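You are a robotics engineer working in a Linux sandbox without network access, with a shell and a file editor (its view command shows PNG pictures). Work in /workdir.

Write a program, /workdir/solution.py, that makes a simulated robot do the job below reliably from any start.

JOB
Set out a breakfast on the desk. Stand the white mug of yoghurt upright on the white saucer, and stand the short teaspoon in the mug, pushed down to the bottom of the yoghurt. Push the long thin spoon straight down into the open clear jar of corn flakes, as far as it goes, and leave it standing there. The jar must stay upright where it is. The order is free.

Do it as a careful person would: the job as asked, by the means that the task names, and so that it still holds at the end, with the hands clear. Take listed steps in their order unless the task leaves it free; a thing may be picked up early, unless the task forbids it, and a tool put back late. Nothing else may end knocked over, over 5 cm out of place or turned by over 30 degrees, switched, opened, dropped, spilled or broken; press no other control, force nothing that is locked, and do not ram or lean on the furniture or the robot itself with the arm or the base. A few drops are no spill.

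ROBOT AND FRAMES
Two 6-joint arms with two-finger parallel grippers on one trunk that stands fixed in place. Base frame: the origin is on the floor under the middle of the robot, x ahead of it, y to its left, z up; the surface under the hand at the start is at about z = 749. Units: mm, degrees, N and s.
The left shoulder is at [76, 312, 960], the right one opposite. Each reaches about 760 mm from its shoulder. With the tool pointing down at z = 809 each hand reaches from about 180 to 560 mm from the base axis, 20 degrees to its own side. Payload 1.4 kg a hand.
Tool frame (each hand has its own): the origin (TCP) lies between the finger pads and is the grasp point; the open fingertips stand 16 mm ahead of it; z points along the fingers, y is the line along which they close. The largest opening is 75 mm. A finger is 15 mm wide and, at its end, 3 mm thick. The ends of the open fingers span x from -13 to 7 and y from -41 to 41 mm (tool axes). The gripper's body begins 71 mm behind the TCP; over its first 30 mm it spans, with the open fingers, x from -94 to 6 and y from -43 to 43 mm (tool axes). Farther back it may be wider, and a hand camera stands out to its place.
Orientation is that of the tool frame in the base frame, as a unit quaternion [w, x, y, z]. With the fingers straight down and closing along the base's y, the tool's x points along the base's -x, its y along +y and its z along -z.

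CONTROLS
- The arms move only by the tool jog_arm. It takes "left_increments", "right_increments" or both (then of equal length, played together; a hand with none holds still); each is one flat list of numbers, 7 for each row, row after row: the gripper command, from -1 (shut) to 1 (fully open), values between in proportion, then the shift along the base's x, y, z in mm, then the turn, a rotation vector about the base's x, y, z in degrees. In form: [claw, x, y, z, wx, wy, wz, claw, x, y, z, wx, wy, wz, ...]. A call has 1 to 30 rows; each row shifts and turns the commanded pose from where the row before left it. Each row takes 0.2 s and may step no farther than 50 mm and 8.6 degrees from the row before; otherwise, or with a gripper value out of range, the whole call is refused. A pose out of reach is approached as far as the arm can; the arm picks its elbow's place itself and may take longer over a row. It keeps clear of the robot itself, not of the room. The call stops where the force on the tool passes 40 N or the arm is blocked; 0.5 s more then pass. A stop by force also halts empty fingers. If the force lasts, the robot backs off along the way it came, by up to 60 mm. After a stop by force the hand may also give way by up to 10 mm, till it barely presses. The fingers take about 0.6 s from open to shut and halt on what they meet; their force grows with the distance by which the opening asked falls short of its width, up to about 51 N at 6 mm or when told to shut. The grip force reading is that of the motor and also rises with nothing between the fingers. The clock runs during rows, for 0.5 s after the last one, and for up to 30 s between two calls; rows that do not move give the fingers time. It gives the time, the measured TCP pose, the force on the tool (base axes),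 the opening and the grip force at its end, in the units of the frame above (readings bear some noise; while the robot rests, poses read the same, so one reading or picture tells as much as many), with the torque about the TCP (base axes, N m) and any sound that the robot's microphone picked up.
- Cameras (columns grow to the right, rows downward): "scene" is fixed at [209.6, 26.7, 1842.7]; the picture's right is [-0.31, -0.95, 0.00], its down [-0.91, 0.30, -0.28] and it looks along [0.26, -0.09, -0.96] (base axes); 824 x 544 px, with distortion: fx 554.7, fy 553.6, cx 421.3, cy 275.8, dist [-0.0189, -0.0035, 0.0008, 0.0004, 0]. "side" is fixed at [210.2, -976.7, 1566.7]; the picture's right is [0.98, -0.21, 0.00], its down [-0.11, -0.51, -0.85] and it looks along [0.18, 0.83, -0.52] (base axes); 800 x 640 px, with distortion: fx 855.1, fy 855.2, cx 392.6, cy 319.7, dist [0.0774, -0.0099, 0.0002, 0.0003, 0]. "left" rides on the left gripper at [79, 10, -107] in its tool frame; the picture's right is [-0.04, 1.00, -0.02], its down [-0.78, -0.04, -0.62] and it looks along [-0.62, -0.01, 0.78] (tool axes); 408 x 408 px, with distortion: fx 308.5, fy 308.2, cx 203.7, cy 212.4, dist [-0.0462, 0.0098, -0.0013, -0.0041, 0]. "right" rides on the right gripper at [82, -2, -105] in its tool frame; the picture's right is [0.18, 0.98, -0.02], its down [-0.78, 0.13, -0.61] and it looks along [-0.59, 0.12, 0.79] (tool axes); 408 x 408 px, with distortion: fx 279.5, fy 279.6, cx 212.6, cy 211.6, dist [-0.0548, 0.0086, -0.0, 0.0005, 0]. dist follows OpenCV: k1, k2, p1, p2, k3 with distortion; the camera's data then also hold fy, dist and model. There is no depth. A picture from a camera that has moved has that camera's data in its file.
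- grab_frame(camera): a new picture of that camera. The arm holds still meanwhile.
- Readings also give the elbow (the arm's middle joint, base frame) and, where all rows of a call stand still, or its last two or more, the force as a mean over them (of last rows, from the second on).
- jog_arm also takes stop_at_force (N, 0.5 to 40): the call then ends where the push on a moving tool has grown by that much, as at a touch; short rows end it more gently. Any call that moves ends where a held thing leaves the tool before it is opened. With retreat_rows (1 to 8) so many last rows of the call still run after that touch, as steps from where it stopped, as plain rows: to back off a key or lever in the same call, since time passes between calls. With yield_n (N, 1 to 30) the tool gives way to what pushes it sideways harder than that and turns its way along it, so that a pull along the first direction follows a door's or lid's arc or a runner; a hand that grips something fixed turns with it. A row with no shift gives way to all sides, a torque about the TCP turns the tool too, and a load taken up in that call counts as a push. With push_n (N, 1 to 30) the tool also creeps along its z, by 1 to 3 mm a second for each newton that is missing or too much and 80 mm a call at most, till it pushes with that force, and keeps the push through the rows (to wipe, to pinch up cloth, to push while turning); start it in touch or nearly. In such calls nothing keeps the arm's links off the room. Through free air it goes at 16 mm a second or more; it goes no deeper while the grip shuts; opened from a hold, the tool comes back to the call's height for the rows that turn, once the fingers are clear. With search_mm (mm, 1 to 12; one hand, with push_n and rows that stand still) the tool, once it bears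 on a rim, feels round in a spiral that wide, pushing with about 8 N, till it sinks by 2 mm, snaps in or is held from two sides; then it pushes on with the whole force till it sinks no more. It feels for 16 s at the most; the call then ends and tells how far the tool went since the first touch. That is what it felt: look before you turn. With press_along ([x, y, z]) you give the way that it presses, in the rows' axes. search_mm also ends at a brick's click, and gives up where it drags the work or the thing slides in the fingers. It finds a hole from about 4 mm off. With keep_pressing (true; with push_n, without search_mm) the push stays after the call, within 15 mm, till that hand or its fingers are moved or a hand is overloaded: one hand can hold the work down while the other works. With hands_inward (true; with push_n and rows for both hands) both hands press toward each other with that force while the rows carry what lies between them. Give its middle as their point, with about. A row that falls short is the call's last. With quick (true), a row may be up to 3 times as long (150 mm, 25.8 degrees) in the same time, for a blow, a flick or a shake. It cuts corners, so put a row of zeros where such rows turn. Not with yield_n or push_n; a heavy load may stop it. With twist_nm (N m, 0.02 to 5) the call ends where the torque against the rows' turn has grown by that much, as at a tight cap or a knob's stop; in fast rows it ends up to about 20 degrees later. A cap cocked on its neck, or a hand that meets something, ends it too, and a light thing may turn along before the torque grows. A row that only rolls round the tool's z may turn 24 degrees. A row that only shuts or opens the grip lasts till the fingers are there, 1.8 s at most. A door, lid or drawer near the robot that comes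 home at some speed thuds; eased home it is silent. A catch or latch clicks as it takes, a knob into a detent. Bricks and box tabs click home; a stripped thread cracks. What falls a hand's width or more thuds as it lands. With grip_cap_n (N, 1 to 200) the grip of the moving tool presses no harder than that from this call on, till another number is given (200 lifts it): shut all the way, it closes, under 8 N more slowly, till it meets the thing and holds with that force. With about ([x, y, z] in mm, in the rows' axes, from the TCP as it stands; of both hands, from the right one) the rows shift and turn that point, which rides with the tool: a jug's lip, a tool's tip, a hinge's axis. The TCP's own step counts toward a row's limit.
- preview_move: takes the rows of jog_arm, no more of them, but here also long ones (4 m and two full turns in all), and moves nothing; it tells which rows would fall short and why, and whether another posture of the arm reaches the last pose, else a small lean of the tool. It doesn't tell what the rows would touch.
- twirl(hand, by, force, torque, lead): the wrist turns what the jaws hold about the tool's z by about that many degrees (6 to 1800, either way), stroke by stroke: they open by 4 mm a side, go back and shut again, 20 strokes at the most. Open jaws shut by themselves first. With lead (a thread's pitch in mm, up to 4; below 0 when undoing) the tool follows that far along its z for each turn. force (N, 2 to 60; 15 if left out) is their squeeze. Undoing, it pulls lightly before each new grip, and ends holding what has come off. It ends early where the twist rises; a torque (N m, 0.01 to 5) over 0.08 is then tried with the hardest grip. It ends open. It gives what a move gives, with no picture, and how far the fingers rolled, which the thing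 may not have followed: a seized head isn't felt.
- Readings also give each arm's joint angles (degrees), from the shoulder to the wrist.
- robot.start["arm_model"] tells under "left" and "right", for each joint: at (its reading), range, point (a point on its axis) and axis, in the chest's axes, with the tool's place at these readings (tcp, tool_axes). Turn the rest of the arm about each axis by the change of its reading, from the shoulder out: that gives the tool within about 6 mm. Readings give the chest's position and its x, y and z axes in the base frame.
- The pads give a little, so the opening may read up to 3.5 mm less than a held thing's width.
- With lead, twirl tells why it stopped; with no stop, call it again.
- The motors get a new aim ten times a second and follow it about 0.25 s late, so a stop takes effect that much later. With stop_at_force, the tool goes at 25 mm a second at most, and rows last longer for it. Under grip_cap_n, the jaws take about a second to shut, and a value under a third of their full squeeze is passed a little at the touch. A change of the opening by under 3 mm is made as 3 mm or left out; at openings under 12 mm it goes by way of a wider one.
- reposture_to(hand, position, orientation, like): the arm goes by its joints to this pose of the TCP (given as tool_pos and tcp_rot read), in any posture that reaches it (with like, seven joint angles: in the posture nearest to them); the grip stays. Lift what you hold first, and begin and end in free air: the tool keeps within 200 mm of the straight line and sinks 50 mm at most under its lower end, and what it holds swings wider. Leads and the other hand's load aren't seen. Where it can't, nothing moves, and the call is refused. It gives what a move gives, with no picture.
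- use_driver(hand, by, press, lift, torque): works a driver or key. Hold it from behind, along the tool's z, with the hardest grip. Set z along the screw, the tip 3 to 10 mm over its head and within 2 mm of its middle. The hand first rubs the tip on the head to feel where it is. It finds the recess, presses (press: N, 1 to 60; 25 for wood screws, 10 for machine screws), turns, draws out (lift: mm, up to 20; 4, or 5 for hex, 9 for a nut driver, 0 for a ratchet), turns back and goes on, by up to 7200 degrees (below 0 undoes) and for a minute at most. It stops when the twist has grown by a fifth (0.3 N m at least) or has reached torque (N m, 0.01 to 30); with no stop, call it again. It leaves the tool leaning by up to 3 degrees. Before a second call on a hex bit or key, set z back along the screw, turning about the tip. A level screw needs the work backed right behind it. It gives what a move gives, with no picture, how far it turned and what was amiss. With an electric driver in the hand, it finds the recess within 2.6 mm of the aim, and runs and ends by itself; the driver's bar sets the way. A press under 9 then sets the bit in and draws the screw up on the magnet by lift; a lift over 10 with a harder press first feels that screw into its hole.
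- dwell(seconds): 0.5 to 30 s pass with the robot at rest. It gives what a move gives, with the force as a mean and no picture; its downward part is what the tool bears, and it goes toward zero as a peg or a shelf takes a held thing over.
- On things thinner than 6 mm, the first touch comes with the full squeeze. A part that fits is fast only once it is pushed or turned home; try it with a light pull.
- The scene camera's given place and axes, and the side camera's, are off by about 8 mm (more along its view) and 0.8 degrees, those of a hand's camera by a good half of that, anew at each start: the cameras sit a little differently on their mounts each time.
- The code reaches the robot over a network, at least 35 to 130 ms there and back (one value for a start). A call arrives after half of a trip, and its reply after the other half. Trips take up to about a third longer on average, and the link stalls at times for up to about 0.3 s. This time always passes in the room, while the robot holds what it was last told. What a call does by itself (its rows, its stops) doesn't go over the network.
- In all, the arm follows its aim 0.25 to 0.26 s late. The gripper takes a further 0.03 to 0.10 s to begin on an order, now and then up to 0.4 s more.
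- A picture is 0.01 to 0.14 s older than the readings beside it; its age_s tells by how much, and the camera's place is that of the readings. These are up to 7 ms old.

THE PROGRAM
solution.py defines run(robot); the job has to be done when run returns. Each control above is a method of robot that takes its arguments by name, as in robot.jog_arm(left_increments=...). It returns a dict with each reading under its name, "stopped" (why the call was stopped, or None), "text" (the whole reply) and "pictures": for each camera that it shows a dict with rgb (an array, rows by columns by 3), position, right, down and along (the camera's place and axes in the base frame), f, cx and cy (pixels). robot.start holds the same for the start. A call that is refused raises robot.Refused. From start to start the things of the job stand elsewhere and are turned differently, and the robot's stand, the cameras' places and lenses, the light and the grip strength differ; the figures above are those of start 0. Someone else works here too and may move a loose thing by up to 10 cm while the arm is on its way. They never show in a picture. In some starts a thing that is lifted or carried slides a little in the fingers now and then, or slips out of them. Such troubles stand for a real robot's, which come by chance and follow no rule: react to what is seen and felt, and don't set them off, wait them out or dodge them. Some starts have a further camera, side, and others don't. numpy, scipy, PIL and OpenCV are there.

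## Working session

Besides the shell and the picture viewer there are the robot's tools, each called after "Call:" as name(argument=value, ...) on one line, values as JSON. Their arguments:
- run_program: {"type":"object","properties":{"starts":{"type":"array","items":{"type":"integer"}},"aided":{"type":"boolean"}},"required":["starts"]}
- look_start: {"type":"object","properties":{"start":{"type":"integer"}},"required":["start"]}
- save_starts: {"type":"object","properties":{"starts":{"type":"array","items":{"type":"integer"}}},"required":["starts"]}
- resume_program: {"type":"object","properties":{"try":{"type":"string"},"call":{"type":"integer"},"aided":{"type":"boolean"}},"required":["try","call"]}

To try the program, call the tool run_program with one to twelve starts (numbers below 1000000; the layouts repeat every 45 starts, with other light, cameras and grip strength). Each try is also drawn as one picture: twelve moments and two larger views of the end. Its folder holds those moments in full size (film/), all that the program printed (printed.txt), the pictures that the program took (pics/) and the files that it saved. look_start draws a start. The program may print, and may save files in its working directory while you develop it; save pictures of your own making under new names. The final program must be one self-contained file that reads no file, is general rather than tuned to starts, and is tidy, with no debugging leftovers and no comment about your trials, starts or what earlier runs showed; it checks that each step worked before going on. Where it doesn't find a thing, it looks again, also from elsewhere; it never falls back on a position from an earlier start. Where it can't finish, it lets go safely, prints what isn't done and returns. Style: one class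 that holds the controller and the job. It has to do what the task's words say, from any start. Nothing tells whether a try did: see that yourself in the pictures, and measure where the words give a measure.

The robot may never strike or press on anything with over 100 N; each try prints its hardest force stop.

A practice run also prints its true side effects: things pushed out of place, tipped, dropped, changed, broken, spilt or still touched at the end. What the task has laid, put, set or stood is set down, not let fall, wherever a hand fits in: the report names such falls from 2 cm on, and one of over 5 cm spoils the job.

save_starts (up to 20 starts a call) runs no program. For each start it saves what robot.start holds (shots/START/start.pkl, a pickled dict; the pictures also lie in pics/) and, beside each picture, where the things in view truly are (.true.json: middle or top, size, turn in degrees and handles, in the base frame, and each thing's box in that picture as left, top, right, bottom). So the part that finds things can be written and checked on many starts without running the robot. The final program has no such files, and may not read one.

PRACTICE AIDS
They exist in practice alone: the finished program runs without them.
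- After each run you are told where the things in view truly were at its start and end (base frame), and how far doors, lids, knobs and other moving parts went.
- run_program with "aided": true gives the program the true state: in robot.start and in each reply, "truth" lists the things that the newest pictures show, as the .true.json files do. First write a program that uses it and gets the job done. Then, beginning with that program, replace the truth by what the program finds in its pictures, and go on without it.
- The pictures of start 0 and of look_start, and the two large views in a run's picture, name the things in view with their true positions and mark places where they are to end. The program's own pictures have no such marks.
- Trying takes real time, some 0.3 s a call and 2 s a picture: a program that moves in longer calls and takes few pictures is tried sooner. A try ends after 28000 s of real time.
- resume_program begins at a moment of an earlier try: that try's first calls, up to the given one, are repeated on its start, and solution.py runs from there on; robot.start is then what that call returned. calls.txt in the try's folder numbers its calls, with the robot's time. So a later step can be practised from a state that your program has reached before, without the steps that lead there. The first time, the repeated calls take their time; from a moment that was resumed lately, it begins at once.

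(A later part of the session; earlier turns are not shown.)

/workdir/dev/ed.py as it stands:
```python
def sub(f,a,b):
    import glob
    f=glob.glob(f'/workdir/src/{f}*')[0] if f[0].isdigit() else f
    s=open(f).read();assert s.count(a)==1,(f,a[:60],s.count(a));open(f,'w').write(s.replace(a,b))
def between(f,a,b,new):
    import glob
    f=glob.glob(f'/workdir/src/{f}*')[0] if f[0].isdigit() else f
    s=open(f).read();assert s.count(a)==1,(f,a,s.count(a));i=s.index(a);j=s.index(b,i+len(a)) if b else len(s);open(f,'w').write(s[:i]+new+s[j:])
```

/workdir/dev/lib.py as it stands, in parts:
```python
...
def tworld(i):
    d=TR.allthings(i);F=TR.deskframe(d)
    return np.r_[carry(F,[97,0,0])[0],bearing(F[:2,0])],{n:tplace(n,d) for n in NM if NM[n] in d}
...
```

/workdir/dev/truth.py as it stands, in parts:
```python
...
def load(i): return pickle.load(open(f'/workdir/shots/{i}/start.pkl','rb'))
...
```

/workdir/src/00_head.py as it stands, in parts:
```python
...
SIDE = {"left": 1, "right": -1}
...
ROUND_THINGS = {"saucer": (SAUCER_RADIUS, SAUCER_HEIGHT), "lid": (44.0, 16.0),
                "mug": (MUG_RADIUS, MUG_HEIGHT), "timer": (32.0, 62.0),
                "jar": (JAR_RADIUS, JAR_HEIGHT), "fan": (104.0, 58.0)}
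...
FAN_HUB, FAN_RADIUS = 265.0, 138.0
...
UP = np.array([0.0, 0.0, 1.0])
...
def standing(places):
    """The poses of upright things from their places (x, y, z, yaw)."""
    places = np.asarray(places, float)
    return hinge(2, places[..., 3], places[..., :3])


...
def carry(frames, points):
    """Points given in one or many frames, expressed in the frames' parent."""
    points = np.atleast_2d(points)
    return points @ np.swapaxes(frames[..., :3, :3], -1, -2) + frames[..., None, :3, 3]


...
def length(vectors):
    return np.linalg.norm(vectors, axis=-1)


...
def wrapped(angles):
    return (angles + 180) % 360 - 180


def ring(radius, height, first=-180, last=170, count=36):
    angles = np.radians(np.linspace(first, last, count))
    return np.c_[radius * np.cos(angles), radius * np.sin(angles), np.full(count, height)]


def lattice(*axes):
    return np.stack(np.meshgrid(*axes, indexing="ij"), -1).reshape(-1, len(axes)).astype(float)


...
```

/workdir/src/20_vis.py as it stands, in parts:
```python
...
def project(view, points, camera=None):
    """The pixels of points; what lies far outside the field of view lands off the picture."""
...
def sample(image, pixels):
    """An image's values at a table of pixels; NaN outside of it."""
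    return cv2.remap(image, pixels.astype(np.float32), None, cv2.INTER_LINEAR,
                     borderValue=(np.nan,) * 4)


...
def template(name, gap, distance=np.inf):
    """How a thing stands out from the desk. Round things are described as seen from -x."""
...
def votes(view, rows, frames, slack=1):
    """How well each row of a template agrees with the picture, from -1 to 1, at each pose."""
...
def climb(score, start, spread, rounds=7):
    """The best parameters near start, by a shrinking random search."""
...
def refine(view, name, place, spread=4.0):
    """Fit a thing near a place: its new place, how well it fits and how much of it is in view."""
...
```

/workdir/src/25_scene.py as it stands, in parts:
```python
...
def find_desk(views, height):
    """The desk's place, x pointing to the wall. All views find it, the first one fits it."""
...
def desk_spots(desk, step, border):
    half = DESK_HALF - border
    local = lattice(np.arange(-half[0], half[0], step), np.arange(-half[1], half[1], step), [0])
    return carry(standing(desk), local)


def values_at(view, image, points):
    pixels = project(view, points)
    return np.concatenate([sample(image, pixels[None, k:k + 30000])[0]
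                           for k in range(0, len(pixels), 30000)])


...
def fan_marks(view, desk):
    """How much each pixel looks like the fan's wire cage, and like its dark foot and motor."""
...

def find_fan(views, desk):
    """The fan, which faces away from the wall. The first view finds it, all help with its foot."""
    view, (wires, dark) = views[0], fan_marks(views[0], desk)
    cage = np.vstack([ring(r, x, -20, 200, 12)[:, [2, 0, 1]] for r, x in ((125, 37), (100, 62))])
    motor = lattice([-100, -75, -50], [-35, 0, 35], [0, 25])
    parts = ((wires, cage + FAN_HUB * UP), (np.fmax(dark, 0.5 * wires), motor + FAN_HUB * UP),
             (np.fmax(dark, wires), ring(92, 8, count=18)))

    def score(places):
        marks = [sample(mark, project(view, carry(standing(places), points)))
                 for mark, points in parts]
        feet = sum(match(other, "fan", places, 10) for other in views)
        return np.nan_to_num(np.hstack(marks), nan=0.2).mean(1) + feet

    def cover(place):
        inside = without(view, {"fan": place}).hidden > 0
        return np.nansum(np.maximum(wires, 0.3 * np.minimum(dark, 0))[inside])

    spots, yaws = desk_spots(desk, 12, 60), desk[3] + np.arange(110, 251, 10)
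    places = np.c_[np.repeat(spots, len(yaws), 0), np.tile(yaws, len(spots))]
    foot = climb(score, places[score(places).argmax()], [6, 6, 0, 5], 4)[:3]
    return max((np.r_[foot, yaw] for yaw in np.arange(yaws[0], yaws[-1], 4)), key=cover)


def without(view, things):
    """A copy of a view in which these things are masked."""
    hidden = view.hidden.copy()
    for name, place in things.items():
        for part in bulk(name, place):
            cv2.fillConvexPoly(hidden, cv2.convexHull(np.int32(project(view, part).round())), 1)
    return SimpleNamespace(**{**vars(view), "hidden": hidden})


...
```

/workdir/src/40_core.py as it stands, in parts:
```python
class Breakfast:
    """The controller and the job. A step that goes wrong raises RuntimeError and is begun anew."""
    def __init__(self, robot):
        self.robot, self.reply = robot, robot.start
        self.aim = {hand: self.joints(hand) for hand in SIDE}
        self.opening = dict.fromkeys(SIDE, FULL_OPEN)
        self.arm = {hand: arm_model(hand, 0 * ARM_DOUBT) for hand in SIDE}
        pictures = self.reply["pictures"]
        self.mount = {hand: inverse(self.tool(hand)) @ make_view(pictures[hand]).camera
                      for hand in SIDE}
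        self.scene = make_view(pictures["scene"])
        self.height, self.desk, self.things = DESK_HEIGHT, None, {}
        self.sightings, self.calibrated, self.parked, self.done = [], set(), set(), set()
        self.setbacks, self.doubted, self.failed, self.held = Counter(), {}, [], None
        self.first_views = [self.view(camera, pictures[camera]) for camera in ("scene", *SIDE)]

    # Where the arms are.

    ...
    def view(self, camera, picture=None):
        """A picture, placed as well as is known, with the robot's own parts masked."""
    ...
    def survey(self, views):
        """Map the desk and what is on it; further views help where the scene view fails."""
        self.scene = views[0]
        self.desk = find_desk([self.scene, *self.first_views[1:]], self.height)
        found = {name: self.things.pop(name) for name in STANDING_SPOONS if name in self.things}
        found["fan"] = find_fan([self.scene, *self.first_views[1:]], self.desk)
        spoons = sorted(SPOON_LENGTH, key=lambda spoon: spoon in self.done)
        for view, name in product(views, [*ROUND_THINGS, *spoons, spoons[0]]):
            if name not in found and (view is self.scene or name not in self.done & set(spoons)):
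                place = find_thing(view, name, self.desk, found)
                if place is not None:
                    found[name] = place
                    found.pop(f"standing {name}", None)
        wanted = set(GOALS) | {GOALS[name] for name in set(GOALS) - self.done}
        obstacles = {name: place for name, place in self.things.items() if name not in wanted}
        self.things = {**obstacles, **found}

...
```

```bash
cd /workdir; cat src/10_kin.py src/20_vis.py
```

```text
def arm_model(hand, errors):
    """An arm with given errors of its base, its joint readings and its tool."""
    shoulder = np.array([60.0, 300.0 * SIDE[hand], SHOULDER_Z])
    return SimpleNamespace(base=pose(errors[:3], shoulder + errors[3:6]), offsets=errors[6:12],
                           tool=pose(errors[12:15], WRIST_TO_TCP + errors[15:]))


def link_frames(arm, joints):
    """The frames of an arm's six links at these joint readings; the last is the tool frame."""
    frames, frame = [], arm.base
    for k, offset in enumerate(((0, 0, 0),) + LINKS):
        frame = frame @ hinge(JOINT_AXES[k], joints[..., k] + arm.offsets[k], offset)
        frames.append(frame)
    frames[-1] = frame @ arm.tool
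    return frames


def tool_pose(arm, joints):
    return link_frames(arm, joints)[-1]


def joints_for(arm, tools):
    """The elbow-up joint readings for tool poses; out of reach, the elbow is beyond its limit."""
    wrists = inverse(arm.base) @ tools @ inverse(arm.tool)
    swing = bearing(wrists[..., :2, 3])
    local = hinge(2, -swing) @ wrists
    yaw = -np.degrees(np.arcsin(np.clip(local[..., 1, 2], -1, 1)))
    pitch = np.arctan2(local[..., 0, 2], local[..., 2, 2]) % (2 * np.pi)
    roll = bearing((hinge(0, -yaw) @ hinge(1, -np.degrees(pitch)) @ local)[..., :2, 0])
    out = local[..., 0, 3] - LINKS[0][0] - LINKS[3][2] * np.sin(pitch)
    up = local[..., 2, 3] - LINKS[3][2] * np.cos(pitch)
    upper, fore = length(LINKS[1]), length(LINKS[2])
    cosine = (out ** 2 + up ** 2 - upper ** 2 - fore ** 2) / (2 * upper * fore)
    bend = np.arccos(np.clip(cosine, -1, 1))
    shoulder = np.arctan2(out, up) - np.arctan2(fore * np.sin(bend), upper + fore * np.cos(bend))
    elbow = bend - np.arctan2(LINKS[2][0], LINKS[2][2])
    lifts = np.degrees([shoulder, elbow, pitch - shoulder - elbow])
    return np.stack([swing, *lifts, yaw, roll], -1) - arm.offsets


def joint_room(joints):
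    """Degrees left to the nearest joint limit; negative where a posture is impossible."""
    return np.minimum(joints - JOINT_MIN, JOINT_MAX - joints).min(-1)


def finger_balls(opening):
    """Balls (x, y, z, radius) that fill the two fingers, in the tool frame."""
    finger = np.vstack([chain((4, 2, 13, 3), (-8, 2, 13, 3), 3),
                        chain((3, 3, 5, 4), (-14, 3, 5, 4), 3),
                        chain((2, 4, -5, 5), (-22, 4, -5, 5), 4),
                        chain((-1, 7, -18, 8), (-31, 6, -20, 7), 4),
                        chain((-4, 10, -34, 11), (-45, 9, -38, 10), 3),
                        chain((-7, 13, -54, 15), (-72, 11, -58, 14), 4)])
    finger[:, 1] += opening / 2
    return np.vstack([finger, finger * [1, -1, 1, 1]])


def arm_balls(arm, joints, tips):
    """Balls that fill the arm, the hand with its camera, and the tips given in the tool frame."""
    links = ([(0, 0, -15, 48)],
             np.vstack([chain((0, 0, 0, 45), (0, 0, 210, 42), 5), [(0, 0, 264, 55)]]),
             np.vstack([[(-45, 0, 35, 52)], chain((-60, 0, 85, 42), (-60, 0, 205, 34), 4)]),
             [(0, 0, 0, 42), (-35, 0, 40, 34), (-68, 0, 74, 42)],
             chain((0, 0, -15, 34), (0, 0, 60, 33), 4),
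             np.vstack([lattice([-10, -44, -78], [-26, 0, 26], [-82], [19]), [(90, 0, -117, 26)],
                        chain((0, 0, -126, 11), (68, 0, -120, 13), 5)]),
             tips)
    frames, placed = link_frames(arm, joints), []
    for frame, balls in zip(frames + frames[-1:], map(np.array, links)):
        centres = carry(frame, balls[:, :3])
        placed.append(np.concatenate([centres, 0 * centres[..., :1] + balls[:, 3:]], -1))
    return np.concatenate(placed[:5], -2), placed[5], placed[6]

def make_view(picture):
    """A picture's channels with its lens and the camera pose that was reported for it."""
    axes = np.c_[picture["right"], picture["down"], picture["along"]]
    camera = pose(np.degrees(Rotation.from_matrix(axes).as_rotvec()), picture["position"])
    smooth = cv2.GaussianBlur(np.asarray(picture["rgb"], np.float32), (0, 0), 0.6)
    return SimpleNamespace(
        channels=np.log(smooth + 10) @ CHANNELS.T, reported=camera, camera=camera,
        focal=np.array([picture["f"], picture.get("fy", picture["f"])]),
        centre=np.array([picture["cx"], picture["cy"]]), dist=picture.get("dist", np.zeros(5)),
        hidden=np.zeros(smooth.shape[:2], np.uint8))


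def project(view, points, camera=None):
    """The pixels of points; what lies far outside the field of view lands off the picture."""
    camera = view.camera if camera is None else camera
    local = (points - camera[:3, 3]) @ camera[:3, :3]
    depth = np.maximum(local[..., 2], 1.0)
    x, y = local[..., 0] / depth, local[..., 1] / depth
    shrink = np.minimum(1, 1.6 / np.maximum(np.hypot(x, y), 1e-6))
    x, y = x * shrink, y * shrink
    k1, k2, p1, p2, k3 = view.dist
    r2 = x * x + y * y
    gain = 1 + r2 * (k1 + r2 * (k2 + r2 * k3))
    bent = (x * gain + 2 * p1 * x * y + p2 * (r2 + 2 * x * x),
            y * gain + 2 * p2 * x * y + p1 * (r2 + 2 * y * y))
    return np.stack(bent, -1) * view.focal + view.centre


def sample(image, pixels):
    """An image's values at a table of pixels; NaN outside of it."""
    return cv2.remap(image, pixels.astype(np.float32), None, cv2.INTER_LINEAR,
                     borderValue=(np.nan,) * 4)


def visible_channels(view):
    return np.where(view.hidden[..., None] > 0, np.float32(np.nan), view.channels)


def cover_balls(view, mask, balls, margin):
    sizes = view.focal[0] * (balls[:, 3] + margin) / length(balls[:, :3] - view.camera[:3, 3])
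    for pixel, size in zip(project(view, balls[:, :3]), sizes):
        cv2.circle(mask, (int(pixel[0]), int(pixel[1])), int(size) + 1, 1, -1)


def pairs(inner, outer, channel, step):
    """Rows of a template: the channel is higher by about step at inner than at outer."""
    return np.c_[inner, outer, np.full(len(inner), channel), np.full(len(inner), step)]


def edge(points, outward, gap, channel, step):
    outward = gap * np.asarray(outward) / length(outward)[..., None]
    return pairs(points - outward, points + outward, channel, step)


def round_edge(radius, height, gap, channel, step, slope=0, arc=(-180, 170, 36)):
    return edge(ring(radius, height, *arc), ring(1, slope, *arc), gap, channel, step)


def seam(points, outward, gap):
    """An edge with any contrast across it and none along it."""
    return np.vstack([edge(points, outward, gap, ANY, 0.06),
                      edge(points, np.gradient(points, axis=0), gap / 2, ANY, -0.12)])


def flanks(radius, low, high, distance, count=7):
    """Points and outward normals of the two sides of a cylinder seen from that far along -x."""
    back = min(radius / distance, 0.9)
    for side in (-1, 1):
        way = np.array([-back, side * np.sqrt(1 - back ** 2), 0])
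        yield radius * way + chain(low * UP, high * UP, count), way


def spoon_outline(name):
    """Points and outward normals round a spoon that lies with its bowl toward +x."""
    half = SPOON_LENGTH[name] / 2
    bowl = ring(1, 0, -140, 140, 15)
    points = [bowl * [19, 11.5, 0] + [half - 19, 0, 4.5], chain((-half, -3, 2), (-half, 3, 2), 4)]
    normals = [bowl * [11.5, 19, 0], np.tile([-1, 0, 0], (4, 1))]
    for side in (-1, 1):
        points.append(chain((4 - half, 6 * side, 2), (half - 46, 2.8 * side, 2), 12))
        normals.append(np.tile([0, side, 0], (12, 1)))
    return np.vstack(points), np.vstack(normals)


def template(name, gap, distance=np.inf):
    """How a thing stands out from the desk. Round things are described as seen from -x."""
    far, near = (-90, 90, 19), (115, 245, 9)
    if name in SPOON_LENGTH:
        parts = [edge(*spoon_outline(name), gap, WHITE, 0.25)]
    elif name == "saucer":
        parts = [round_edge(68, 20, gap, WHITE, 0.3), round_edge(68, 20, gap, LIGHT, 0.3)]
    elif name == "lid":
        parts = [round_edge(44, 12, gap + 1, YELLOW, 0.6),
                 pairs(ring(20, 16), ring(56, 8), LIGHT, 0.5)]
    elif name == "timer":
        parts = [pairs(ring(r, 60), ring(48, 35), PALE, -1.0) for r in (8, 23)]
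    elif name == "mug":
        parts = [round_edge(MUG_RADIUS - 0.5, MUG_HEIGHT - 1, gap, WHITE, 0.25, 0.5, far),
                 round_edge(MUG_RADIUS - 2, 3, gap, PALE, 0.25, -0.5, near),
                 *(edge(*flank, gap, PALE, 0.2) for flank in flanks(MUG_RADIUS, 20, 88, distance)),
                 pairs(ring(26, MUG_HEIGHT, 90, 270, 10), ring(60, 0, 90, 270, 10), WHITE, 0.7),
                 pairs(ring(36, MUG_HEIGHT, 90, 270, 10), ring(60, 0, 90, 270, 10), LIGHT, 0.6)]
    elif name == "mug from above":
        arcs = ((MUG_RADIUS, MUG_HEIGHT - 1, 0, ()), (MUG_RADIUS - 7, YOGHURT_LEVEL, 0, far),
                (MUG_RADIUS - 2, 3, -0.5, (100, 260, 17)))
        parts = [seam(ring(r, z, *arc), ring(1, slope, *arc), gap) for r, z, slope, arc in arcs]
    elif name == "mug from aside":
        parts = [seam(*flank, gap) for flank in flanks(38, 40, 91, distance, 24)]
        parts.append(seam(ring(38, MUG_HEIGHT, *far), ring(1, 1, *far), gap))
    elif name == "handle":
        line, sides = chain((45, 0, 76), (63, 0, 73), 5), np.array([[0, -1, 0], [0, 1, 0]])
        parts = [pairs(line, line + 15 * side, WHITE, 0.4) for side in sides]
        parts += [seam(line + 6 * side, side, 2) for side in sides]
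    elif name == "jar":
        parts = [round_edge(42.5, JAR_HEIGHT, gap, PALE, 0.12, 0.5, (-40, 40, 7)),
                 round_edge(JAR_RADIUS, 122, gap, PALE, 0.12, 0.2, far),
                 round_edge(JAR_RADIUS - 1, 5, gap, PALE, 0.12, -0.5, near)]
        parts += [edge(*flank, gap, PALE, 0.12) for flank in flanks(JAR_RADIUS, 15, 115, distance)]
    elif name == "flakes":
        parts = [pairs(ring(14, 105, count=12), ring(46, 105, count=12), YELLOW, 0.4)]
    elif name == "fan":
        parts = [round_edge(104, 5, gap, PALE, 0.2), round_edge(104, 5, gap, LIGHT, -0.3)]
    else:
        sides = (lattice([DESK_HALF[0]], np.linspace(-430, 430, 30), [0]),
                 lattice(np.linspace(-230, 230, 20), [DESK_HALF[1]], [0]))
        parts = [edge(sign * side, sign * side.mean(0), gap, PALE, -0.2)
                 for side, sign in product(sides, (-1, 1))]
    return np.vstack(parts)


def votes(view, rows, frames, slack=1):
    """How well each row of a template agrees with the picture, from -1 to 1, at each pose."""
    image, out = visible_channels(view), []
    column, channel = np.arange(len(rows)), rows[:, 6].astype(int)
    for first in range(0, len(frames), 4000):
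        some = frames[first:first + 4000]
        inner, outer = (sample(image, project(view, carry(some, rows[:, k:k + 3]))) for k in (0, 3))
        steps = np.dstack([inner - outer, length(inner - outer) - 0.07])
        out.append(np.tanh(steps[:, column, channel] / (slack * rows[:, 7])))
    return np.vstack(out)


def agreement(view, rows, frames, slack=1):
    return np.nan_to_num(votes(view, rows, frames, slack), nan=0.1 / slack).mean(1)


def climb(score, start, spread, rounds=7):
    """The best parameters near start, by a shrinking random search."""
    random = np.random.default_rng(0)
    best, spread = np.array(start, float), np.array(spread, float)
    for _ in range(rounds):
        tries = np.vstack([best, best + spread * random.normal(size=(120, len(best)))])
        best = tries[score(tries).argmax()]
        spread = spread * 0.6
    return best


def facing(view, name, places):
    """Template poses for places: a round thing turns its -x side to the camera."""
    places = np.array(places, float)
    if name.startswith(("mug", "jar")):
        places[:, 3] = bearing(places[:, :3] - view.camera[:3, 3])
    return standing(places)


def match(view, name, places, gap, slack=1):
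    distance = length(np.median(places[:, :2], 0) - view.camera[:2, 3])
    frames = facing(view, name, places)
    score = agreement(view, template(name, gap, max(distance, 100)), frames, slack)
    if name == "jar" and slack == 1:
        score += 0.5 * agreement(view, template("flakes", gap), frames)
    return score


def finest_gap(view, place):
    return max(1.2 * length(place[:3] - view.camera[:3, 3]) / view.focal[0], 1.2)


def outline_votes(view, name, place):
    distance = max(length(place[:2] - view.camera[:2, 3]), 100)
    rows = template(name, 1.5 * finest_gap(view, place), distance)
    return votes(view, rows, facing(view, name, place[None]))[0]


def refine(view, name, place, spread=4.0):
    """Fit a thing near a place: its new place, how well it fits and how much of it is in view."""
    fine = finest_gap(view, place)
    turn = {"desk": 0.15, "long spoon": 0.5, "teaspoon": 0.7}.get(name, 0)
    for gap, reach, slack in ((max(fine, spread), spread, 1), (fine, 0.4 * spread, 3)):
        place = climb(lambda tries: match(view, name, tries, gap, slack), place,
                      [reach, reach, 0, reach * turn], 5)
    vote = outline_votes(view, name, place)
    seen = np.isfinite(vote)
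    vote = vote[seen] if seen.any() else np.zeros(1)
    score = match(view, name, place[None], fine, 3 if name in SPOON_LENGTH else 1)[0]
    return SimpleNamespace(place=place, score=score, seen=seen.mean(), fit=vote.mean(),
                           unbroken=(vote > 0.2).mean())


def search(view, name, places, gap):
    """The best fit of a thing among coarsely spaced places."""
    scores, found = match(view, name, places, gap), []
    for _ in range(5):
        best = places[scores.argmax()]
        found.append(refine(view, name, best, gap))
        if name in SPOON_LENGTH:
            found.append(refine(view, name, found[-1].place + [0, 0, 0, 180], gap))
        near = length(places[:, :2] - best[:2]) < 3 * gap
        scores[near & (abs(wrapped(places[:, 3] - best[3])) < 30)] = -9
    return max(found, key=lambda one: one.score)
```

```bash
cd /workdir; cat src/27_reg.py src/30_plan.py; cd dev; cat f5.py f6.py f8.py v1.py lib.py tail.py
```

```text
def desk_grid(desk, step):
    xs, ys = (np.arange(-half + 6, half - 5, step) for half in DESK_HALF)
    return carry(standing(desk), lattice(xs, ys, [0])).reshape(len(xs), len(ys), 3)


def bare_wood(view, desk):
    """A picture's brightness where it shows bare desk top; NaN elsewhere."""
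    pale, yellow = (visible_channels(view)[..., channel] for channel in (PALE, YELLOW))
    typical = np.nanpercentile(np.r_[values_at(view, pale, desk_spots(desk, 15, 0)), -0.4], 35)
    wood = np.uint8((pale < 0.4 * typical) & (pale > -1.0) & (yellow < 1.0))
    wood = cv2.erode(cv2.medianBlur(wood, 5), np.ones((5, 5)))
    return np.where(wood > 0, view.channels[..., LIGHT], np.float32(np.nan))


def desk_pattern(view, wood, grid, camera):
    """The mottling of the desk top at a grid's points, and where the picture shows it."""
    light = sample(wood, project(view, grid, camera))
    rays = camera[:3, 3] - grid
    shown = np.float32(np.isfinite(light) & (rays[..., 2] > 0.33 * length(rays)))
    light = np.nan_to_num(light) * shown
    step = length(grid[0, 1] - grid[0, 0])
    fine, broad = (cv2.GaussianBlur(light, (0, 0), blur / step)
                   / (cv2.GaussianBlur(shown, (0, 0), blur / step) + 1e-4) for blur in (1.8, 8))
    return np.clip((fine - broad) * shown, -0.15, 0.15), shown


def rough_camera(view, scene, desk):
    """The camera pose near the expected one that best lays its pattern over the scene's."""
    step, reach = 4, 10
    grid, wood, found = desk_grid(desk, step), bare_wood(view, desk), []
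    known = np.pad(desk_pattern(scene, bare_wood(scene, desk), grid, scene.camera)[0], reach)
    for turn in lattice([-3, 0, 3], [-3, 0, 3], np.linspace(-7.5, 7.5, 7)):
        camera = pose(turn, view.camera[:3, 3]) @ shifted(view.camera, -view.camera[:3, 3])
        pattern = desk_pattern(view, wood, grid, camera)[0]
        likeness = cv2.matchTemplate(known, pattern, cv2.TM_CCORR) / (cv2.norm(pattern) + 1e-6)
        shift = step * (np.array(np.unravel_index(likeness.argmax(), likeness.shape)) - reach)
        found.append((likeness.max(), shifted(camera, standing(desk)[:3, :2] @ shift)))
    return max(found, key=lambda one: one[0])[1]


def patch_shifts(seen, known, reach):
    """Rows of (row, column, shift in rows, shift in columns) for the patches that match."""
    half, out = 13, []
    (pattern, shown), (reference, mapped) = seen, known
    reference = np.pad(reference, reach)
    for i, j in product(*(range(0, size - 2 * half, 10) for size in pattern.shape)):
        patch = np.s_[i:i + 2 * half + 1, j:j + 2 * half + 1]
        if (shown[patch] * mapped[patch]).mean() < 0.65:
            continue
        around = reference[i:i + 2 * (half + reach) + 1, j:j + 2 * (half + reach) + 1]
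        likeness = cv2.matchTemplate(around, pattern[patch], cv2.TM_CCOEFF_NORMED)
        y, x = np.unravel_index(likeness.argmax(), likeness.shape)
        if likeness[y, x] > 0.6 and 0 < min(x, y) and max(x, y) < 2 * reach:
            fine = [(a - c) / (2 * a - 4 * b + 2 * c - 1e-9)
                    for a, b, c in (likeness[y - 1:y + 2, x], likeness[y, x - 1:x + 2])]
            out.append([i + half, j + half, y - reach + fine[0], x - reach + fine[1]])
    return np.reshape(out, (-1, 4))


def fit_camera(view, camera, points, pixels):
    """The camera pose that brings points onto their pixels, and which of them agree with it."""
    def misfit(change):
        return (project(view, points, camera @ pose(change[:3], change[3:])) - pixels).ravel()

    fit = least_squares(misfit, np.zeros(6), loss="cauchy")
    return camera @ pose(fit.x[:3], fit.x[3:]), length(fit.fun.reshape(-1, 2)) < 1.5


def shared_spots(view, scene, desk):
    """Pixels of the same spots of the desk top in a hand picture and in the scene picture."""
    step, camera = 2, rough_camera(view, scene, desk)
    grid, wood = desk_grid(desk, step), bare_wood(view, desk)
    known = desk_pattern(scene, bare_wood(scene, desk), grid, scene.camera)
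    for reach in (7, 4, 3):
        found = patch_shifts(desk_pattern(view, wood, grid, camera), known, reach)
        if len(found) < 14:
            return None
        points = grid[tuple(found[:, :2].astype(int).T)]
        pixels = project(view, points, camera)
        points = points + step * found[:, 2:] @ standing(desk)[:3, :2].T
        camera, agree = fit_camera(view, camera, points, pixels)
    return (pixels[agree], project(scene, points[agree])) if agree.mean() > 0.7 else None


def on_level(view, pixels, height, camera):
    """The points at a given height that a camera sees at these pixels."""
    lens = np.vstack([np.c_[np.diag(view.focal), view.centre], UP])
    flat = cv2.undistortPoints(pixels[:, None], lens, np.array(view.dist, float))[:, 0]
    rays = np.c_[flat, np.ones(len(flat))] @ camera[:3, :3].T
    return camera[:3, 3] + rays * (height - camera[2, 3]) / rays[:, 2:]


def adjust(scene, mounts, sightings):
    """The scene camera's pose, the desk's height and the arms that best explain the sightings."""
    doubt = np.r_[SCENE_DOUBT, ARM_DOUBT, ARM_DOUBT]

    def world(guess):
        errors = guess * doubt
        arms = dict(zip(SIDE, map(arm_model, SIDE, errors[7:].reshape(2, -1))))
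        return scene.reported @ pose(errors[:3], errors[3:6]), DESK_HEIGHT + errors[6], arms

    def misfit(guess):
        camera, height, arms = world(guess)
        parts = [guess]
        for hand, joints, view, pixels, scene_pixels in sightings:
            points = on_level(scene, scene_pixels, height, camera)
            off = project(view, points, tool_pose(arms[hand], joints) @ mounts[hand]) - pixels
            parts.append(off.ravel() * np.sqrt(8 / (len(off) + 30)))
        return np.concatenate(parts)

    return world(least_squares(misfit, 0 * doubt).x)


def box(frame, low, high):
    low, high = np.array(low, float), np.array(high, float)
    return inverse(frame @ pose(shift=(low + high) / 2)), (high - low) / 2


def drum(frame, radius, height):
    return inverse(frame @ pose(shift=height / 2 * UP)), np.array([radius, height / 2])


def ball(centre, radius):
    return pose(shift=-centre), np.array([radius])


def distance(solids, points):
    """How far points are from the nearest of some boxes, drums and balls; negative inside."""
    flat = np.float32(points.reshape(-1, 3).T)
    nearest = np.full(flat.shape[1], 999, np.float32)
    for into, half in solids:
        local = np.float32(into[:3, :3]) @ flat + np.float32(into[:3, 3:])
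        round_axes = 4 - len(half)
        extent = np.vstack([np.sqrt((local[:round_axes] ** 2).sum(0)), abs(local[round_axes:])])
        beyond = extent - np.float32(half)[:, None]
        gap = np.sqrt((np.maximum(beyond, 0) ** 2).sum(0)) + np.minimum(beyond.max(0), 0)
        nearest = np.minimum(nearest, gap)
    return nearest.reshape(points.shape[:-1])


def room_solids(desk):
    """The desk, the wall and its cupboard, the filing cabinet and the robot's stand."""
    frame, (deep, wide) = standing(desk), DESK_HALF
    return {"desk": [box(frame, (-deep, -wide, -500), (deep, wide, 0))],
            "room": [box(frame, (deep + 5, -2000, -500), (2000, 2000, 2000)),
                     box(frame, CUPBOARD[0] - (30, 0, 0), CUPBOARD[1]),
                     box(frame, (-deep - 70, -2000, -500), (deep, -wide - 10, 270)),
                     box(np.eye(4), (-300, -430, 0), (165, 430, 860)),
                     drum(pose(shift=(-100, 0, 0)), 60, 2000)]}


def thing_solids(name, place):
    frame = standing(place)
    if name in SPOON_LENGTH:
        half = SPOON_LENGTH[name] / 2
        return {name: [box(frame, (-half, -8, -9), (half, 8, 3))]}
    solids = {name: [drum(frame, *DRUMS[name])]}
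    if name == "fan":
        solids[name] += [drum(frame, 60, FAN_HUB), ball(place[:3] + FAN_HUB * UP, FAN_RADIUS)]
    if name == "mug":
        solids["mug handle"] = [box(frame, (MUG_RADIUS, -6, 15), (72, 6, 80))]
    return solids


def thing_balls(name):
    """Balls that fill a thing that is carried, in its own frame."""
    if name in SPOON_LENGTH:
        half = SPOON_LENGTH[name] / 2
        return chain((6 - half, 0, 2, 7), (half - 12, 0, 2, 16), 9)
    body = [np.c_[ring(23, z, -180, 135, 8), np.full(8, 18)] for z in (15, 47, 79)]
    return np.vstack(body + [chain((55, 0, 32, 17), (55, 0, 64, 17), 2)])


def clearance(arm, joints, tips, solids, touching=()):
    """The room that an arm has in each posture; its tips may touch the solids named."""
    room = 5 * joint_room(joints) + 5
    possible = room > -60
    links, body, tips = arm_balls(arm, joints[possible], tips)
    outer, inner = np.concatenate([body[:, 9:], tips[:, ::3]], 1)[:, :, None], links[:, None, :15]
    from_itself = length(outer[..., :3] - inner[..., :3]) - outer[..., 3] - inner[..., 3]
    gaps = [room[possible], from_itself.min((1, 2)) + 18]
    bare = np.concatenate([links[:, 2:], body], 1)
    whole = np.concatenate([bare, tips], 1)
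    for name, parts in solids.items():
        balls = bare if name in touching else whole
        gap = (distance(parts, balls[..., :3]) - balls[..., 3]).min(1)
        gaps.append(gap + 10 * (name in touching))
    room[possible] = np.min(gaps, 0)
    return room


def spoon_grasps(name):
    """Pinches of a lying spoon's handle. A skewed pinch turns the spoon into line as it shuts,
    unless a slanting edge of a finger rides over the handle."""
    half = SPOON_LENGTH[name] / 2
    for lean, flip, along, skew in product(
            (-41, -33, -24, -12, 0, 10, 20, 28, 35, 42), (0, 180),
            np.arange(14, 2 * half - 50, 16), (-40, -28, -16, 0, 16, 28, 40)):
        tool = hinge(1, -lean) @ hinge(0, 180) @ hinge(2, flip)
        corners = carry(tool, FINGER_CORNERS)
        lowest = (corners @ [0.01, 0, 1]).argmin()
        if lowest == 0 and abs(lean) > 36:
            continue
        hold = shifted(tool, (along - half, 0, 0) - corners[lowest])
        middle = carry(hold, FINGER_CORNERS).mean(0)
        cost = 0.15 * abs(lean - 10) + abs(skew) * ((1.0, 0.4)[lowest] if lean else 0.25)
        yield (hinge(2, skew, middle) @ shifted(hold, -middle), hold, cost + 2 * (along < 20),
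               999 * bool(skew))


def mug_grasps():
    """Pinches of the mug's wall at the rim; a flat hand reaches far, but the mug sags in it."""
    for (lean, depth), side, turn in product(RIM_DEPTHS.items(), (-1, 1), range(0, 360, 10)):
        tool = hinge(1, 180 - lean)
        front, lowest = carry(tool, FINGER_CORNERS)
        slope = np.tan(np.radians(lean))
        ahead, behind = min(front[0] - lowest[0], depth / max(slope, 0.1)), depth * slope
        corner = [(behind - ahead) / 2, side * (MUG_RADIUS - 5), MUG_HEIGHT - depth]
        tool = hinge(2, turn) @ shifted(tool, corner - lowest)
        yield tool, tool, (lean / 20) ** 2, 18 * (lean > 45)


def grasps(name):
    """Tool poses in a thing's frame before and after the fingers shut, the cost of each grasp,
    and what it costs more to bring the thing all the way to its goal with it."""
    return map(np.array, zip(*(mug_grasps() if name == "mug" else spoon_grasps(name))))


def worth(rooms, costs):
    values = rooms - costs - 2 * np.maximum(TIGHT_ROOM - rooms, 0)
    return np.where(rooms > LEAST_ROOM, values, -999.0)


def alike(holds, hold):
    return abs(holds - hold)[:, :3, :3].max((1, 2)) < 0.3


def best_few(holds, values):
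    """The indices of some good grasps that are unlike each other."""
    for _ in range(7):
        best = values.argmax()
        if values[best] > -90:
            yield best
        values = np.where(alike(holds, holds[best]), -999, values)


def polyline(corners, scale):
    """Points along straight legs, about a tenth of the scale apart."""
    legs = [chain(a, b, int(10 * abs((b - a) / scale).max()) + 2)[1:]
            for a, b in zip(corners, corners[1:])]
    return np.vstack([corners[0], *legs])


def way_out(point, clearance, scale, margin):
    """Short steps from a tight spot toward more room."""
    random, steps = np.random.default_rng(0), [point]
    while len(steps) < 25 and clearance(steps[-1][None])[0] < margin:
        ways = random.normal(size=(80, len(point)))
        tries = np.vstack([steps[-1], steps[-1] + 0.07 * scale * ways / length(ways)[:, None]])
        steps.append(tries[clearance(tries).argmax()])
    return steps


def route(start, goal, clearance, scale, margin):
    """A path that keeps a margin except near its ends, or None: two random trees, grown to meet."""
    def reach(first, last):
        leg = polyline([first, last], scale)
        clear = np.cumprod(clearance(leg) >= margin).sum()
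        return last if clear == len(leg) else leg[int(0.7 * clear)]

    out, back = (way_out(end, clearance, scale, margin + 2) for end in (start, goal))
    if clearance(np.array([out[-1], back[-1]])).min() < margin:
        return None
    random, trees, target = np.random.default_rng(1), ([out[-1:]], [back[-1:]]), back[-1]
    for turn in range(500):
        for tree in trees[::(-1) ** turn]:
            path = tree[length((np.array([path[-1] for path in tree]) - target) / scale).argmin()]
            target = reach(path[-1], target)
            tree.append(path + [target])
        if trees[0][-1][-1] is trees[1][-1][-1]:
            break
        target = start + random.uniform() * (goal - start)
        target = target + scale * min(0.4 + turn / 40, 1.8) * random.normal(size=len(start))
    else:
        return None
    path = polyline(trees[0][-1] + trees[1][-1][::-1], scale)
    for _ in range(40 * bool(turn)):
        first, last = np.sort(random.integers(len(path), size=2))
        leg = polyline(path[[first, last]], scale)
        if clearance(leg).min() >= margin:
            path = np.vstack([path[:first], leg, path[last + 1:]])
    return np.vstack([out, path, back[::-1]])

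from lib import *
import warnings;warnings.simplefilter('ignore')
def fan_vals(view, desk, places):
    wires,dark=fan_marks(view,desk)
    cage = np.vstack([ring(r, x, -20, 200, 12)[:, [2, 0, 1]] for r, x in ((125, 37), (100, 62))])
    motor = lattice([-100, -75, -50], [-35, 0, 35], [0, 25])
    parts = ((wires, cage + FAN_HUB * UP), (np.fmax(dark, 0.5 * wires), motor + FAN_HUB * UP),
             (np.fmax(dark, wires), ring(92, 8, count=18)),(np.fmax(dark, wires), ring(55, 20, count=12)))
    v=[np.nan_to_num(sample(mark, project(view, carry(standing(places), points)))).mean(1) for mark, points in parts]
    return v+[np.repeat(np.nan_to_num(votes(view,template('fan',g),standing(places[::8]))).mean(1),8) for g in (10,25)]
def one(i):
    S=TR.load(i);B=Breakfast(SimpleNamespace(start=S));D,W=tworld(i)
    if 'fan' not in W: return
    V=B.first_views+[B.view('side',S['pictures']['side'])];desk=find_desk(V[:3],749)
    V=[without(v,{'cupboard':desk}) for v in V]
    spots,yaws=desk_spots(desk,12,75),desk[3]+np.arange(110,251,20)
    P=np.c_[np.repeat(spots,len(yaws),0),np.tile(yaws,len(spots))]
    return i,np.float32(P),np.float16([fan_vals(v,desk,P) for v in V]),W['fan'],desk,D
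from multiprocessing import Pool
O=[o for o in Pool(2).map(one,TR.STARTS) if o];pickle.dump(O,open('f5.pkl','wb'))
for i,P,M,t,desk,D in O:
    e=carry(inverse(standing(D)),desk[:3])[0]
    if length(e[:2])>32 or abs(desk[3]-D[3])>3: print('desk',i,e,desk[3]-D[3])
from lib import *
O=pickle.load(open('f5.pkl','rb'))
def test(nm,Wt):
    E=[];Wt=np.float32(Wt).ravel()
    for i,P,M,t,*_ in O:
        s=Wt@np.float32(M).reshape(24,-1);e=length((P-t)[:,:2]);E.append((round(float(s[e<45].max()-s[e>80].max()),2),i,int(e[s.argmax()])))
    print(nm,np.percentile([e[2] for e in E],[50,90,99]),sorted(E)[:6],[e[1:] for e in E if e[2]>42])
full=[.4,.3,.3,0,1,0];Z=[0]*6
for nm,a,h in [('old',full,[0,0,0,0,1,0]),('same',full,full),('foot',full,[0,0,.3,.3,.5,.5]),('same2',[.4,.3,.3,.2,.7,.3],[.4,.3,.3,.2,.7,.3]),('same3',[.6,.3,.3,.3,.5,.5],[.6,.3,.3,.3,.5,.5])]:
    test(nm,[a,h,h,Z]);test(nm+'+side',[a,h,h,a])
from lib import *
def one(i):
    S=TR.load(i);B=Breakfast(SimpleNamespace(start=S));D,W=tworld(i)
    if 'fan' not in W: return
    V=B.first_views;desk=find_desk(V,749);t0=time.time();p=find_fan(V,desk);t=W['fan']
    l=refine(V[0],'lid',np.r_[W['lid'][:2],749,0],12).place-W['lid'] if 'lid' in W else np.zeros(4)
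    return i,int(length((p-t)[:2])),int(length((p-t-l)[:2])),int(abs(wrapped(p[3]-t[3])))
from multiprocessing import Pool
E=[o for o in Pool(2).map(one,TR.STARTS) if o]
print(np.percentile([e[1:] for e in E],[50,90],axis=0).tolist(),[e for e in E if e[1]>35 or e[2]>20 or e[3]>20])
from lib import *
def one(i):
    S=TR.load(i);B=Breakfast(SimpleNamespace(start=S));B.survey(B.first_views[:1]);D,W=tworld(i);o=[]
    sh=np.median([B.things[n][:2]-W[n][:2] for n in W if n in B.things],0)
    e=B.desk-D
    if length(e[:2]-sh)>25 or abs(e[3])>3: o.append(f'desk {e}')
    for n in NM:
        if n in W and n in B.things:
            e=length(B.things[n][:2]-W[n][:2]-sh);a=abs(wrapped(B.things[n][3]-W[n][3])) if n in GOALS or n=='fan' else 0
            if e>15 or a>25: o.append(f'{n} e{e:.0f} a{a:.0f}')
        elif n in W and n!='timer':
            s=np.isfinite(outline_votes(B.scene,n,W[n])).mean()
            if s>0.8 or n in('jar','mug'): o.append(f'{n} MISS {s:.1f}')
    v=B.scene;f=np.vstack(bulk('fan',W.get('fan',B.things['fan'])));vis=np.isfinite(values_at(v,v.channels[...,0],f)).mean()
    return i,vis,'side' in S['pictures'],o
from multiprocessing import Pool
O=Pool(2).map(one,TR.STARTS)
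for i,vis,s,o in O:
    if o or vis<0.8: print(i,f'v{vis:.2f}',*o)
print(len(O),sum(o[2] for o in O))
import sys,time,pickle,glob,os
sys.path.insert(0,'/workdir/dev')
import truth as TR
from mont import mont
for f in sorted(glob.glob('/workdir/src/*.py')): exec(compile(open(f).read(),f,'exec'))
cv2.setNumThreads(1)
np.set_printoptions(precision=1,suppress=True,linewidth=170)
NM={'saucer':'saucer','lid':'corn flakes jar cap','mug':'diner mug','timer':'kitchen timer','jar':'corn flakes jar','fan':'desk fan','long spoon':'soda spoon','teaspoon':'teaspoon'}
def tplace(n,d):
    t=d.get(NM[n])
    if t is None: return None
    p=np.array([*t['centre'][:2],t['foot_top_z'][0],t['yaw']])
    if n=='mug': p[:3]=carry(standing(p),[-16.5,0,0])[0]
    if n=='fan': p[:2]=t['handles'][0][:2];p[3]-=90
    return p
def tworld(i):
    d=TR.allthings(i);F=TR.deskframe(d)
    return np.r_[carry(F,[97,0,0])[0],bearing(F[:2,0])],{n:tplace(n,d) for n in NM if NM[n] in d}
def logs(pat):
    for d in sorted(glob.glob(f'/workdir/runs/{pat}')):
        if os.path.exists(d+'/log.pkl'): yield os.path.basename(d).replace('start',''),pickle.load(open(d+'/log.pkl','rb'))
def restore(L,st):
    B=Breakfast(SimpleNamespace(start=L[0][1]));vars(B).update({k:v for k,v in st.items() if k not in('cam','n')});B.scene.camera=st['cam'];return B
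def truth(r): return {t['name']:t for t in r.get('truth',[])}
def draw(p,v,X,flip,col=(0,255,0),k=2,im=None):
    if im is None: im=cv2.resize(p['rgb'][...,::-1],None,fx=k,fy=k,interpolation=cv2.INTER_CUBIC)
    for u in project(v,X): cv2.circle(im,tuple(np.int32(np.round((u+.5)*k-.5)).tolist()),1,col,-1)
    return im[::-1,::-1].copy() if flip else im
def svload(f):
    p,C,hid,desk,T=pickle.load(open(f,'rb'));v=make_view(p);v.camera=C;v.hidden=hid;return p,v,desk,T

import pickle,time,traceback
from copy import deepcopy
def run(robot):
    np.set_printoptions(precision=1,suppress=True,linewidth=200);f=open('log.txt','w',buffering=1);LOG=[('start',robot.start,None)];JOG=[]
    NM={'saucer':'saucer','lid':'corn flakes jar cap','mug':'diner mug','timer':'kitchen timer','jar':'corn flakes jar','fan':'desk fan','long spoon':'soda spoon','teaspoon':'teaspoon'}
    class Proxy:
        start=robot.start;Refused=robot.Refused;n=0;truth={}
        def jog_arm(s,**k):
            s.n+=1;r=robot.jog_arm(**k);h=list(k)[0].split('_')[0]
            JOG.append((s.n,h,B.aim[h].copy(),len(k[h+'_increments'])//7,{a:b for a,b in r.items() if a.startswith(h)},B.held and B.held.name));return r
        def grab_frame(s,camera):
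            s.n+=1;r=robot.grab_frame(camera=camera)
            s.truth={t['name']:t for t in r.get('truth',[])}
            LOG.append((camera,r,deepcopy({k:v for k,v in vars(B).items() if k in('reply','arm','mount','height','desk','things','held','done','opening','calibrated')}|{'cam':B.scene.camera,'n':s.n})))
            if B.held and NM[B.held.name] in s.truth:
                t=s.truth[NM[B.held.name]];F=B.tool(B.held.hand)@inverse(B.held.hold)
                B.note('  truth',camera,t['centre'],t['yaw'],t['tilt'],t['foot_top_z'],'model',carry(F,[16.5,0,47] if B.held.name=='mug' else [0,0,2.5])[0],F[:3,0]*100)
            return r
    class Dev(Breakfast):
        def note(s,*w): print(f'[{P.n} {s.reply["time"]:.0f}s]',*[round(float(x),2) if isinstance(x,(float,np.floating)) else x for x in w],file=f)
        def survey(s,*a):
            t0=time.time();super().survey(*a);o=[]
            for n,p in s.things.items():
                t=P.truth.get(NM.get(n))
                if t is None: o.append(f'{n}@{p}');continue
                c=np.array(t['handles'][0][:2] if n=='fan' else t['centre'][:2])
                if n=='mug': c=c-16.5*ring(1,0,t['yaw'],t['yaw'],1)[0,:2]
                o.append(f'{n}{p[:2]-c}')
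            s.note('survey %.1fs z %.1f'%(time.time()-t0,s.height),*o)
    P=Proxy();B=Dev(P)
    import io,contextlib
    try:
        with contextlib.redirect_stdout(f): B.run()
    except Exception: B.note(traceback.format_exc());print('CRASH')
    pickle.dump(LOG,open('log.pkl','wb'));pickle.dump(JOG,open('jog.pkl','wb'))
```

```bash
cd /workdir/dev; cat ed.py; cat > e50.py <<'EOF'
from ed import *
between('25','def find_fan(views, desk):','def without(view, things):','''def find_fan(views, desk):
    """The fan, which faces away from the wall. All views find its foot, the first one its turn."""
    spots, yaws = desk_spots(desk, 12, 75), desk[3] + np.arange(110, 251, 20)
    views = [view for view in views if (values_at(view, np.float32(view.hidden), spots) == 0).any()]
    marks = [fan_marks(view, desk) for view in views]
    cage = np.vstack([ring(r, x, -20, 200, 12)[:, [2, 0, 1]] for r, x in ((125, 37), (100, 62))])
    motor = lattice([-100, -75, -50], [-35, 0, 35], [0, 25])

    def likeness(view, wires, dark, frames):
        parts = ((wires, cage + FAN_HUB * UP), (np.fmax(dark, 0.5 * wires), motor + FAN_HUB * UP),
                 (np.fmax(dark, wires), ring(92, 8, count=18)))
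        looks = [sample(mark, project(view, carry(frames, points))) for mark, points in parts]
        rim = votes(view, template("fan", 10), frames)
        return np.nan_to_num(np.hstack(looks)).mean(1) + np.nan_to_num(rim).mean(1)

    def score(places):
        return sum(likeness(view, *mark, standing(places)) for view, mark in zip(views, marks))

    def cover(place):
        (wires, dark), inside = marks[0], without(views[0], {"fan": place}).hidden > 0
        return np.nansum(np.maximum(wires, 0.3 * np.minimum(dark, 0))[inside])

    places = np.c_[np.repeat(spots, len(yaws), 0), np.tile(yaws, len(spots))]
    foot = climb(score, places[score(places).argmax()], [6, 6, 0, 5], 4)[:3]
    return max((np.r_[foot, yaw] for yaw in np.arange(yaws[0], yaws[-1], 4)), key=cover)


''')
sub('40','''        self.first_views = [self.view(camera, pictures[camera]) for camera in ("scene", *SIDE)]
''','''        self.first_views = [self.view(camera, pictures[camera])
                            for camera in ("scene", "side", *SIDE) if camera in pictures]
''')
sub('40','''        self.scene = views[0]
        self.desk = find_desk([self.scene, *self.first_views[1:]], self.height)
''','''        self.desk = find_desk([views[0], *self.first_views[1:]], self.height)
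        self.scene = without(views[0], {"cupboard": self.desk})
''')
sub('40','''        for view, name in product(views, [*ROUND_THINGS, *spoons, spoons[0]]):
''','''        for view, name in product([self.scene, *views[1:]], [*ROUND_THINGS, *spoons, spoons[0]]):
''')
EOF
python3 e50.py; grep -n "def without" -B4 -A3 ../src/25_scene.py
cat > f8.py <<'EOF'
from lib import *
import warnings;warnings.simplefilter('error')
def one(i):
    S=TR.load(i);B=Breakfast(SimpleNamespace(start=S));D,W=tworld(i)
    if 'fan' not in W: return
    o=[]
    for V in (B.first_views,B.first_views[:1]+B.first_views[2:]):
        desk=find_desk(V,749);V=[without(V[0],{'cupboard':desk})]+V[1:];p=find_fan(V,desk);t=W['fan']
        l=refine(V[0],'lid',np.r_[W['lid'][:2],749,0],12).place-W['lid'] if 'lid' in W else np.zeros(4)
        o.append((i,int(length((p-t)[:2])),int(length((p-t-l)[:2])),int(abs(wrapped(p[3]-t[3])))))
    return o
from multiprocessing import Pool
O=[o for o in Pool(2).map(one,TR.STARTS) if o]
for E in zip(*O):
    print(np.percentile([e[1:] for e in E],[50,90],axis=0).tolist(),[e for e in E if e[1]>35 or e[2]>25 or e[3]>20])
EOF
export OMP_NUM_THREADS=1 OPENBLAS_NUM_THREADS=1; sed -i "s/simplefilter('error')/simplefilter('error',RuntimeWarning)/" f8.py; time python3 f8.py
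```

```text
def sub(f,a,b):
    import glob
    f=glob.glob(f'/workdir/src/{f}*')[0] if f[0].isdigit() else f
    s=open(f).read();assert s.count(a)==1,(f,a[:60],s.count(a));open(f,'w').write(s.replace(a,b))
def between(f,a,b,new):
    import glob
    f=glob.glob(f'/workdir/src/{f}*')[0] if f[0].isdigit() else f
    s=open(f).read();assert s.count(a)==1,(f,a,s.count(a));i=s.index(a);j=s.index(b,i+len(a)) if b else len(s);open(f,'w').write(s[:i]+new+s[j:])
126-    foot = climb(score, places[score(places).argmax()], [6, 6, 0, 5], 4)[:3]
127-    return max((np.r_[foot, yaw] for yaw in np.arange(yaws[0], yaws[-1], 4)), key=cover)
128-
129-
130:def without(view, things):
131-    """A copy of a view in which these things are masked."""
132-    hidden = view.hidden.copy()
133-    for name, place in things.items():
Still running in the background as job /tmp/bash_jobs.1000/c15d12f248e3 (pid 12853).
```

```bash
cd /tmp/bash_jobs.1000/c15d12f248e3; tail -n 3 stdout; tail -n 8 stderr
```

```text
133-    for name, place in things.items():
[[10.0, 9.0, 4.0], [18.5, 21.0, 17.0]] [(12, 20, 20, 42), (18, 8, 8, 102), (20, 11, 17, 119), (32, 9, 11, 46), (65, 16, 9, 78), (1005, 9, 6, 82), (1009, 16, 51, 72), (1039, 37, 37, 2), (1054, 16, 32, 12), (1999, 9, 14, 28), (3004, 15, 30, 4), (3010, 8, 8, 32), (3013, 8, 26, 24), (3015, 25, 25, 92), (3031, 16, 16, 29), (3044, 4, 4, 27), (3048, 17, 30, 87), (3057, 18, 18, 101), (3078, 10, 10, 95), (3104, 11, 9, 25), (3113, 6, 6, 66), (3115, 28, 28, 0), (3120, 11, 24, 90), (3123, 9, 9, 78), (3127, 4, 7, 34)]
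[[13.0, 10.0, 4.0], [24.0, 19.5, 18.0]] [(4, 32, 32, 6), (11, 22, 41, 11), (12, 32, 32, 10), (18, 10, 10, 102), (32, 16, 9, 46), (45, 33, 33, 5), (65, 27, 6, 51), (1000, 31, 31, 18), (1003, 30, 30, 4), (1005, 10, 8, 78), (1039, 37, 37, 2), (1046, 11, 11, 104), (1999, 32, 30, 88), (3010, 9, 9, 32), (3012, 14, 14, 89), (3020, 9, 28, 13), (3031, 11, 11, 33), (3037, 26, 9, 21), (3044, 9, 9, 23), (3050, 13, 27, 4), (3057, 18, 18, 101), (3066, 18, 31, 1), (3075, 8, 5, 21), (3078, 13, 13, 95), (3091, 21, 21, 22), (3104, 24, 7, 29), (3113, 7, 7, 66), (3115, 30, 30, 3), (3118, 24, 24, 21), (3120, 18, 6, 82), (3123, 10, 10, 66), (3127, 2, 6, 41), (3142, 35, 35, 4)]

real	10m41.858s
user	19m25.510s
sys	1m9.009s
```

```bash
cd /workdir/dev; export OMP_NUM_THREADS=1 OPENBLAS_NUM_THREADS=1; time python3 v1.py
```

```text
Still running in the background as job /tmp/bash_jobs.1000/b8dff18de046 (pid 12921).
```

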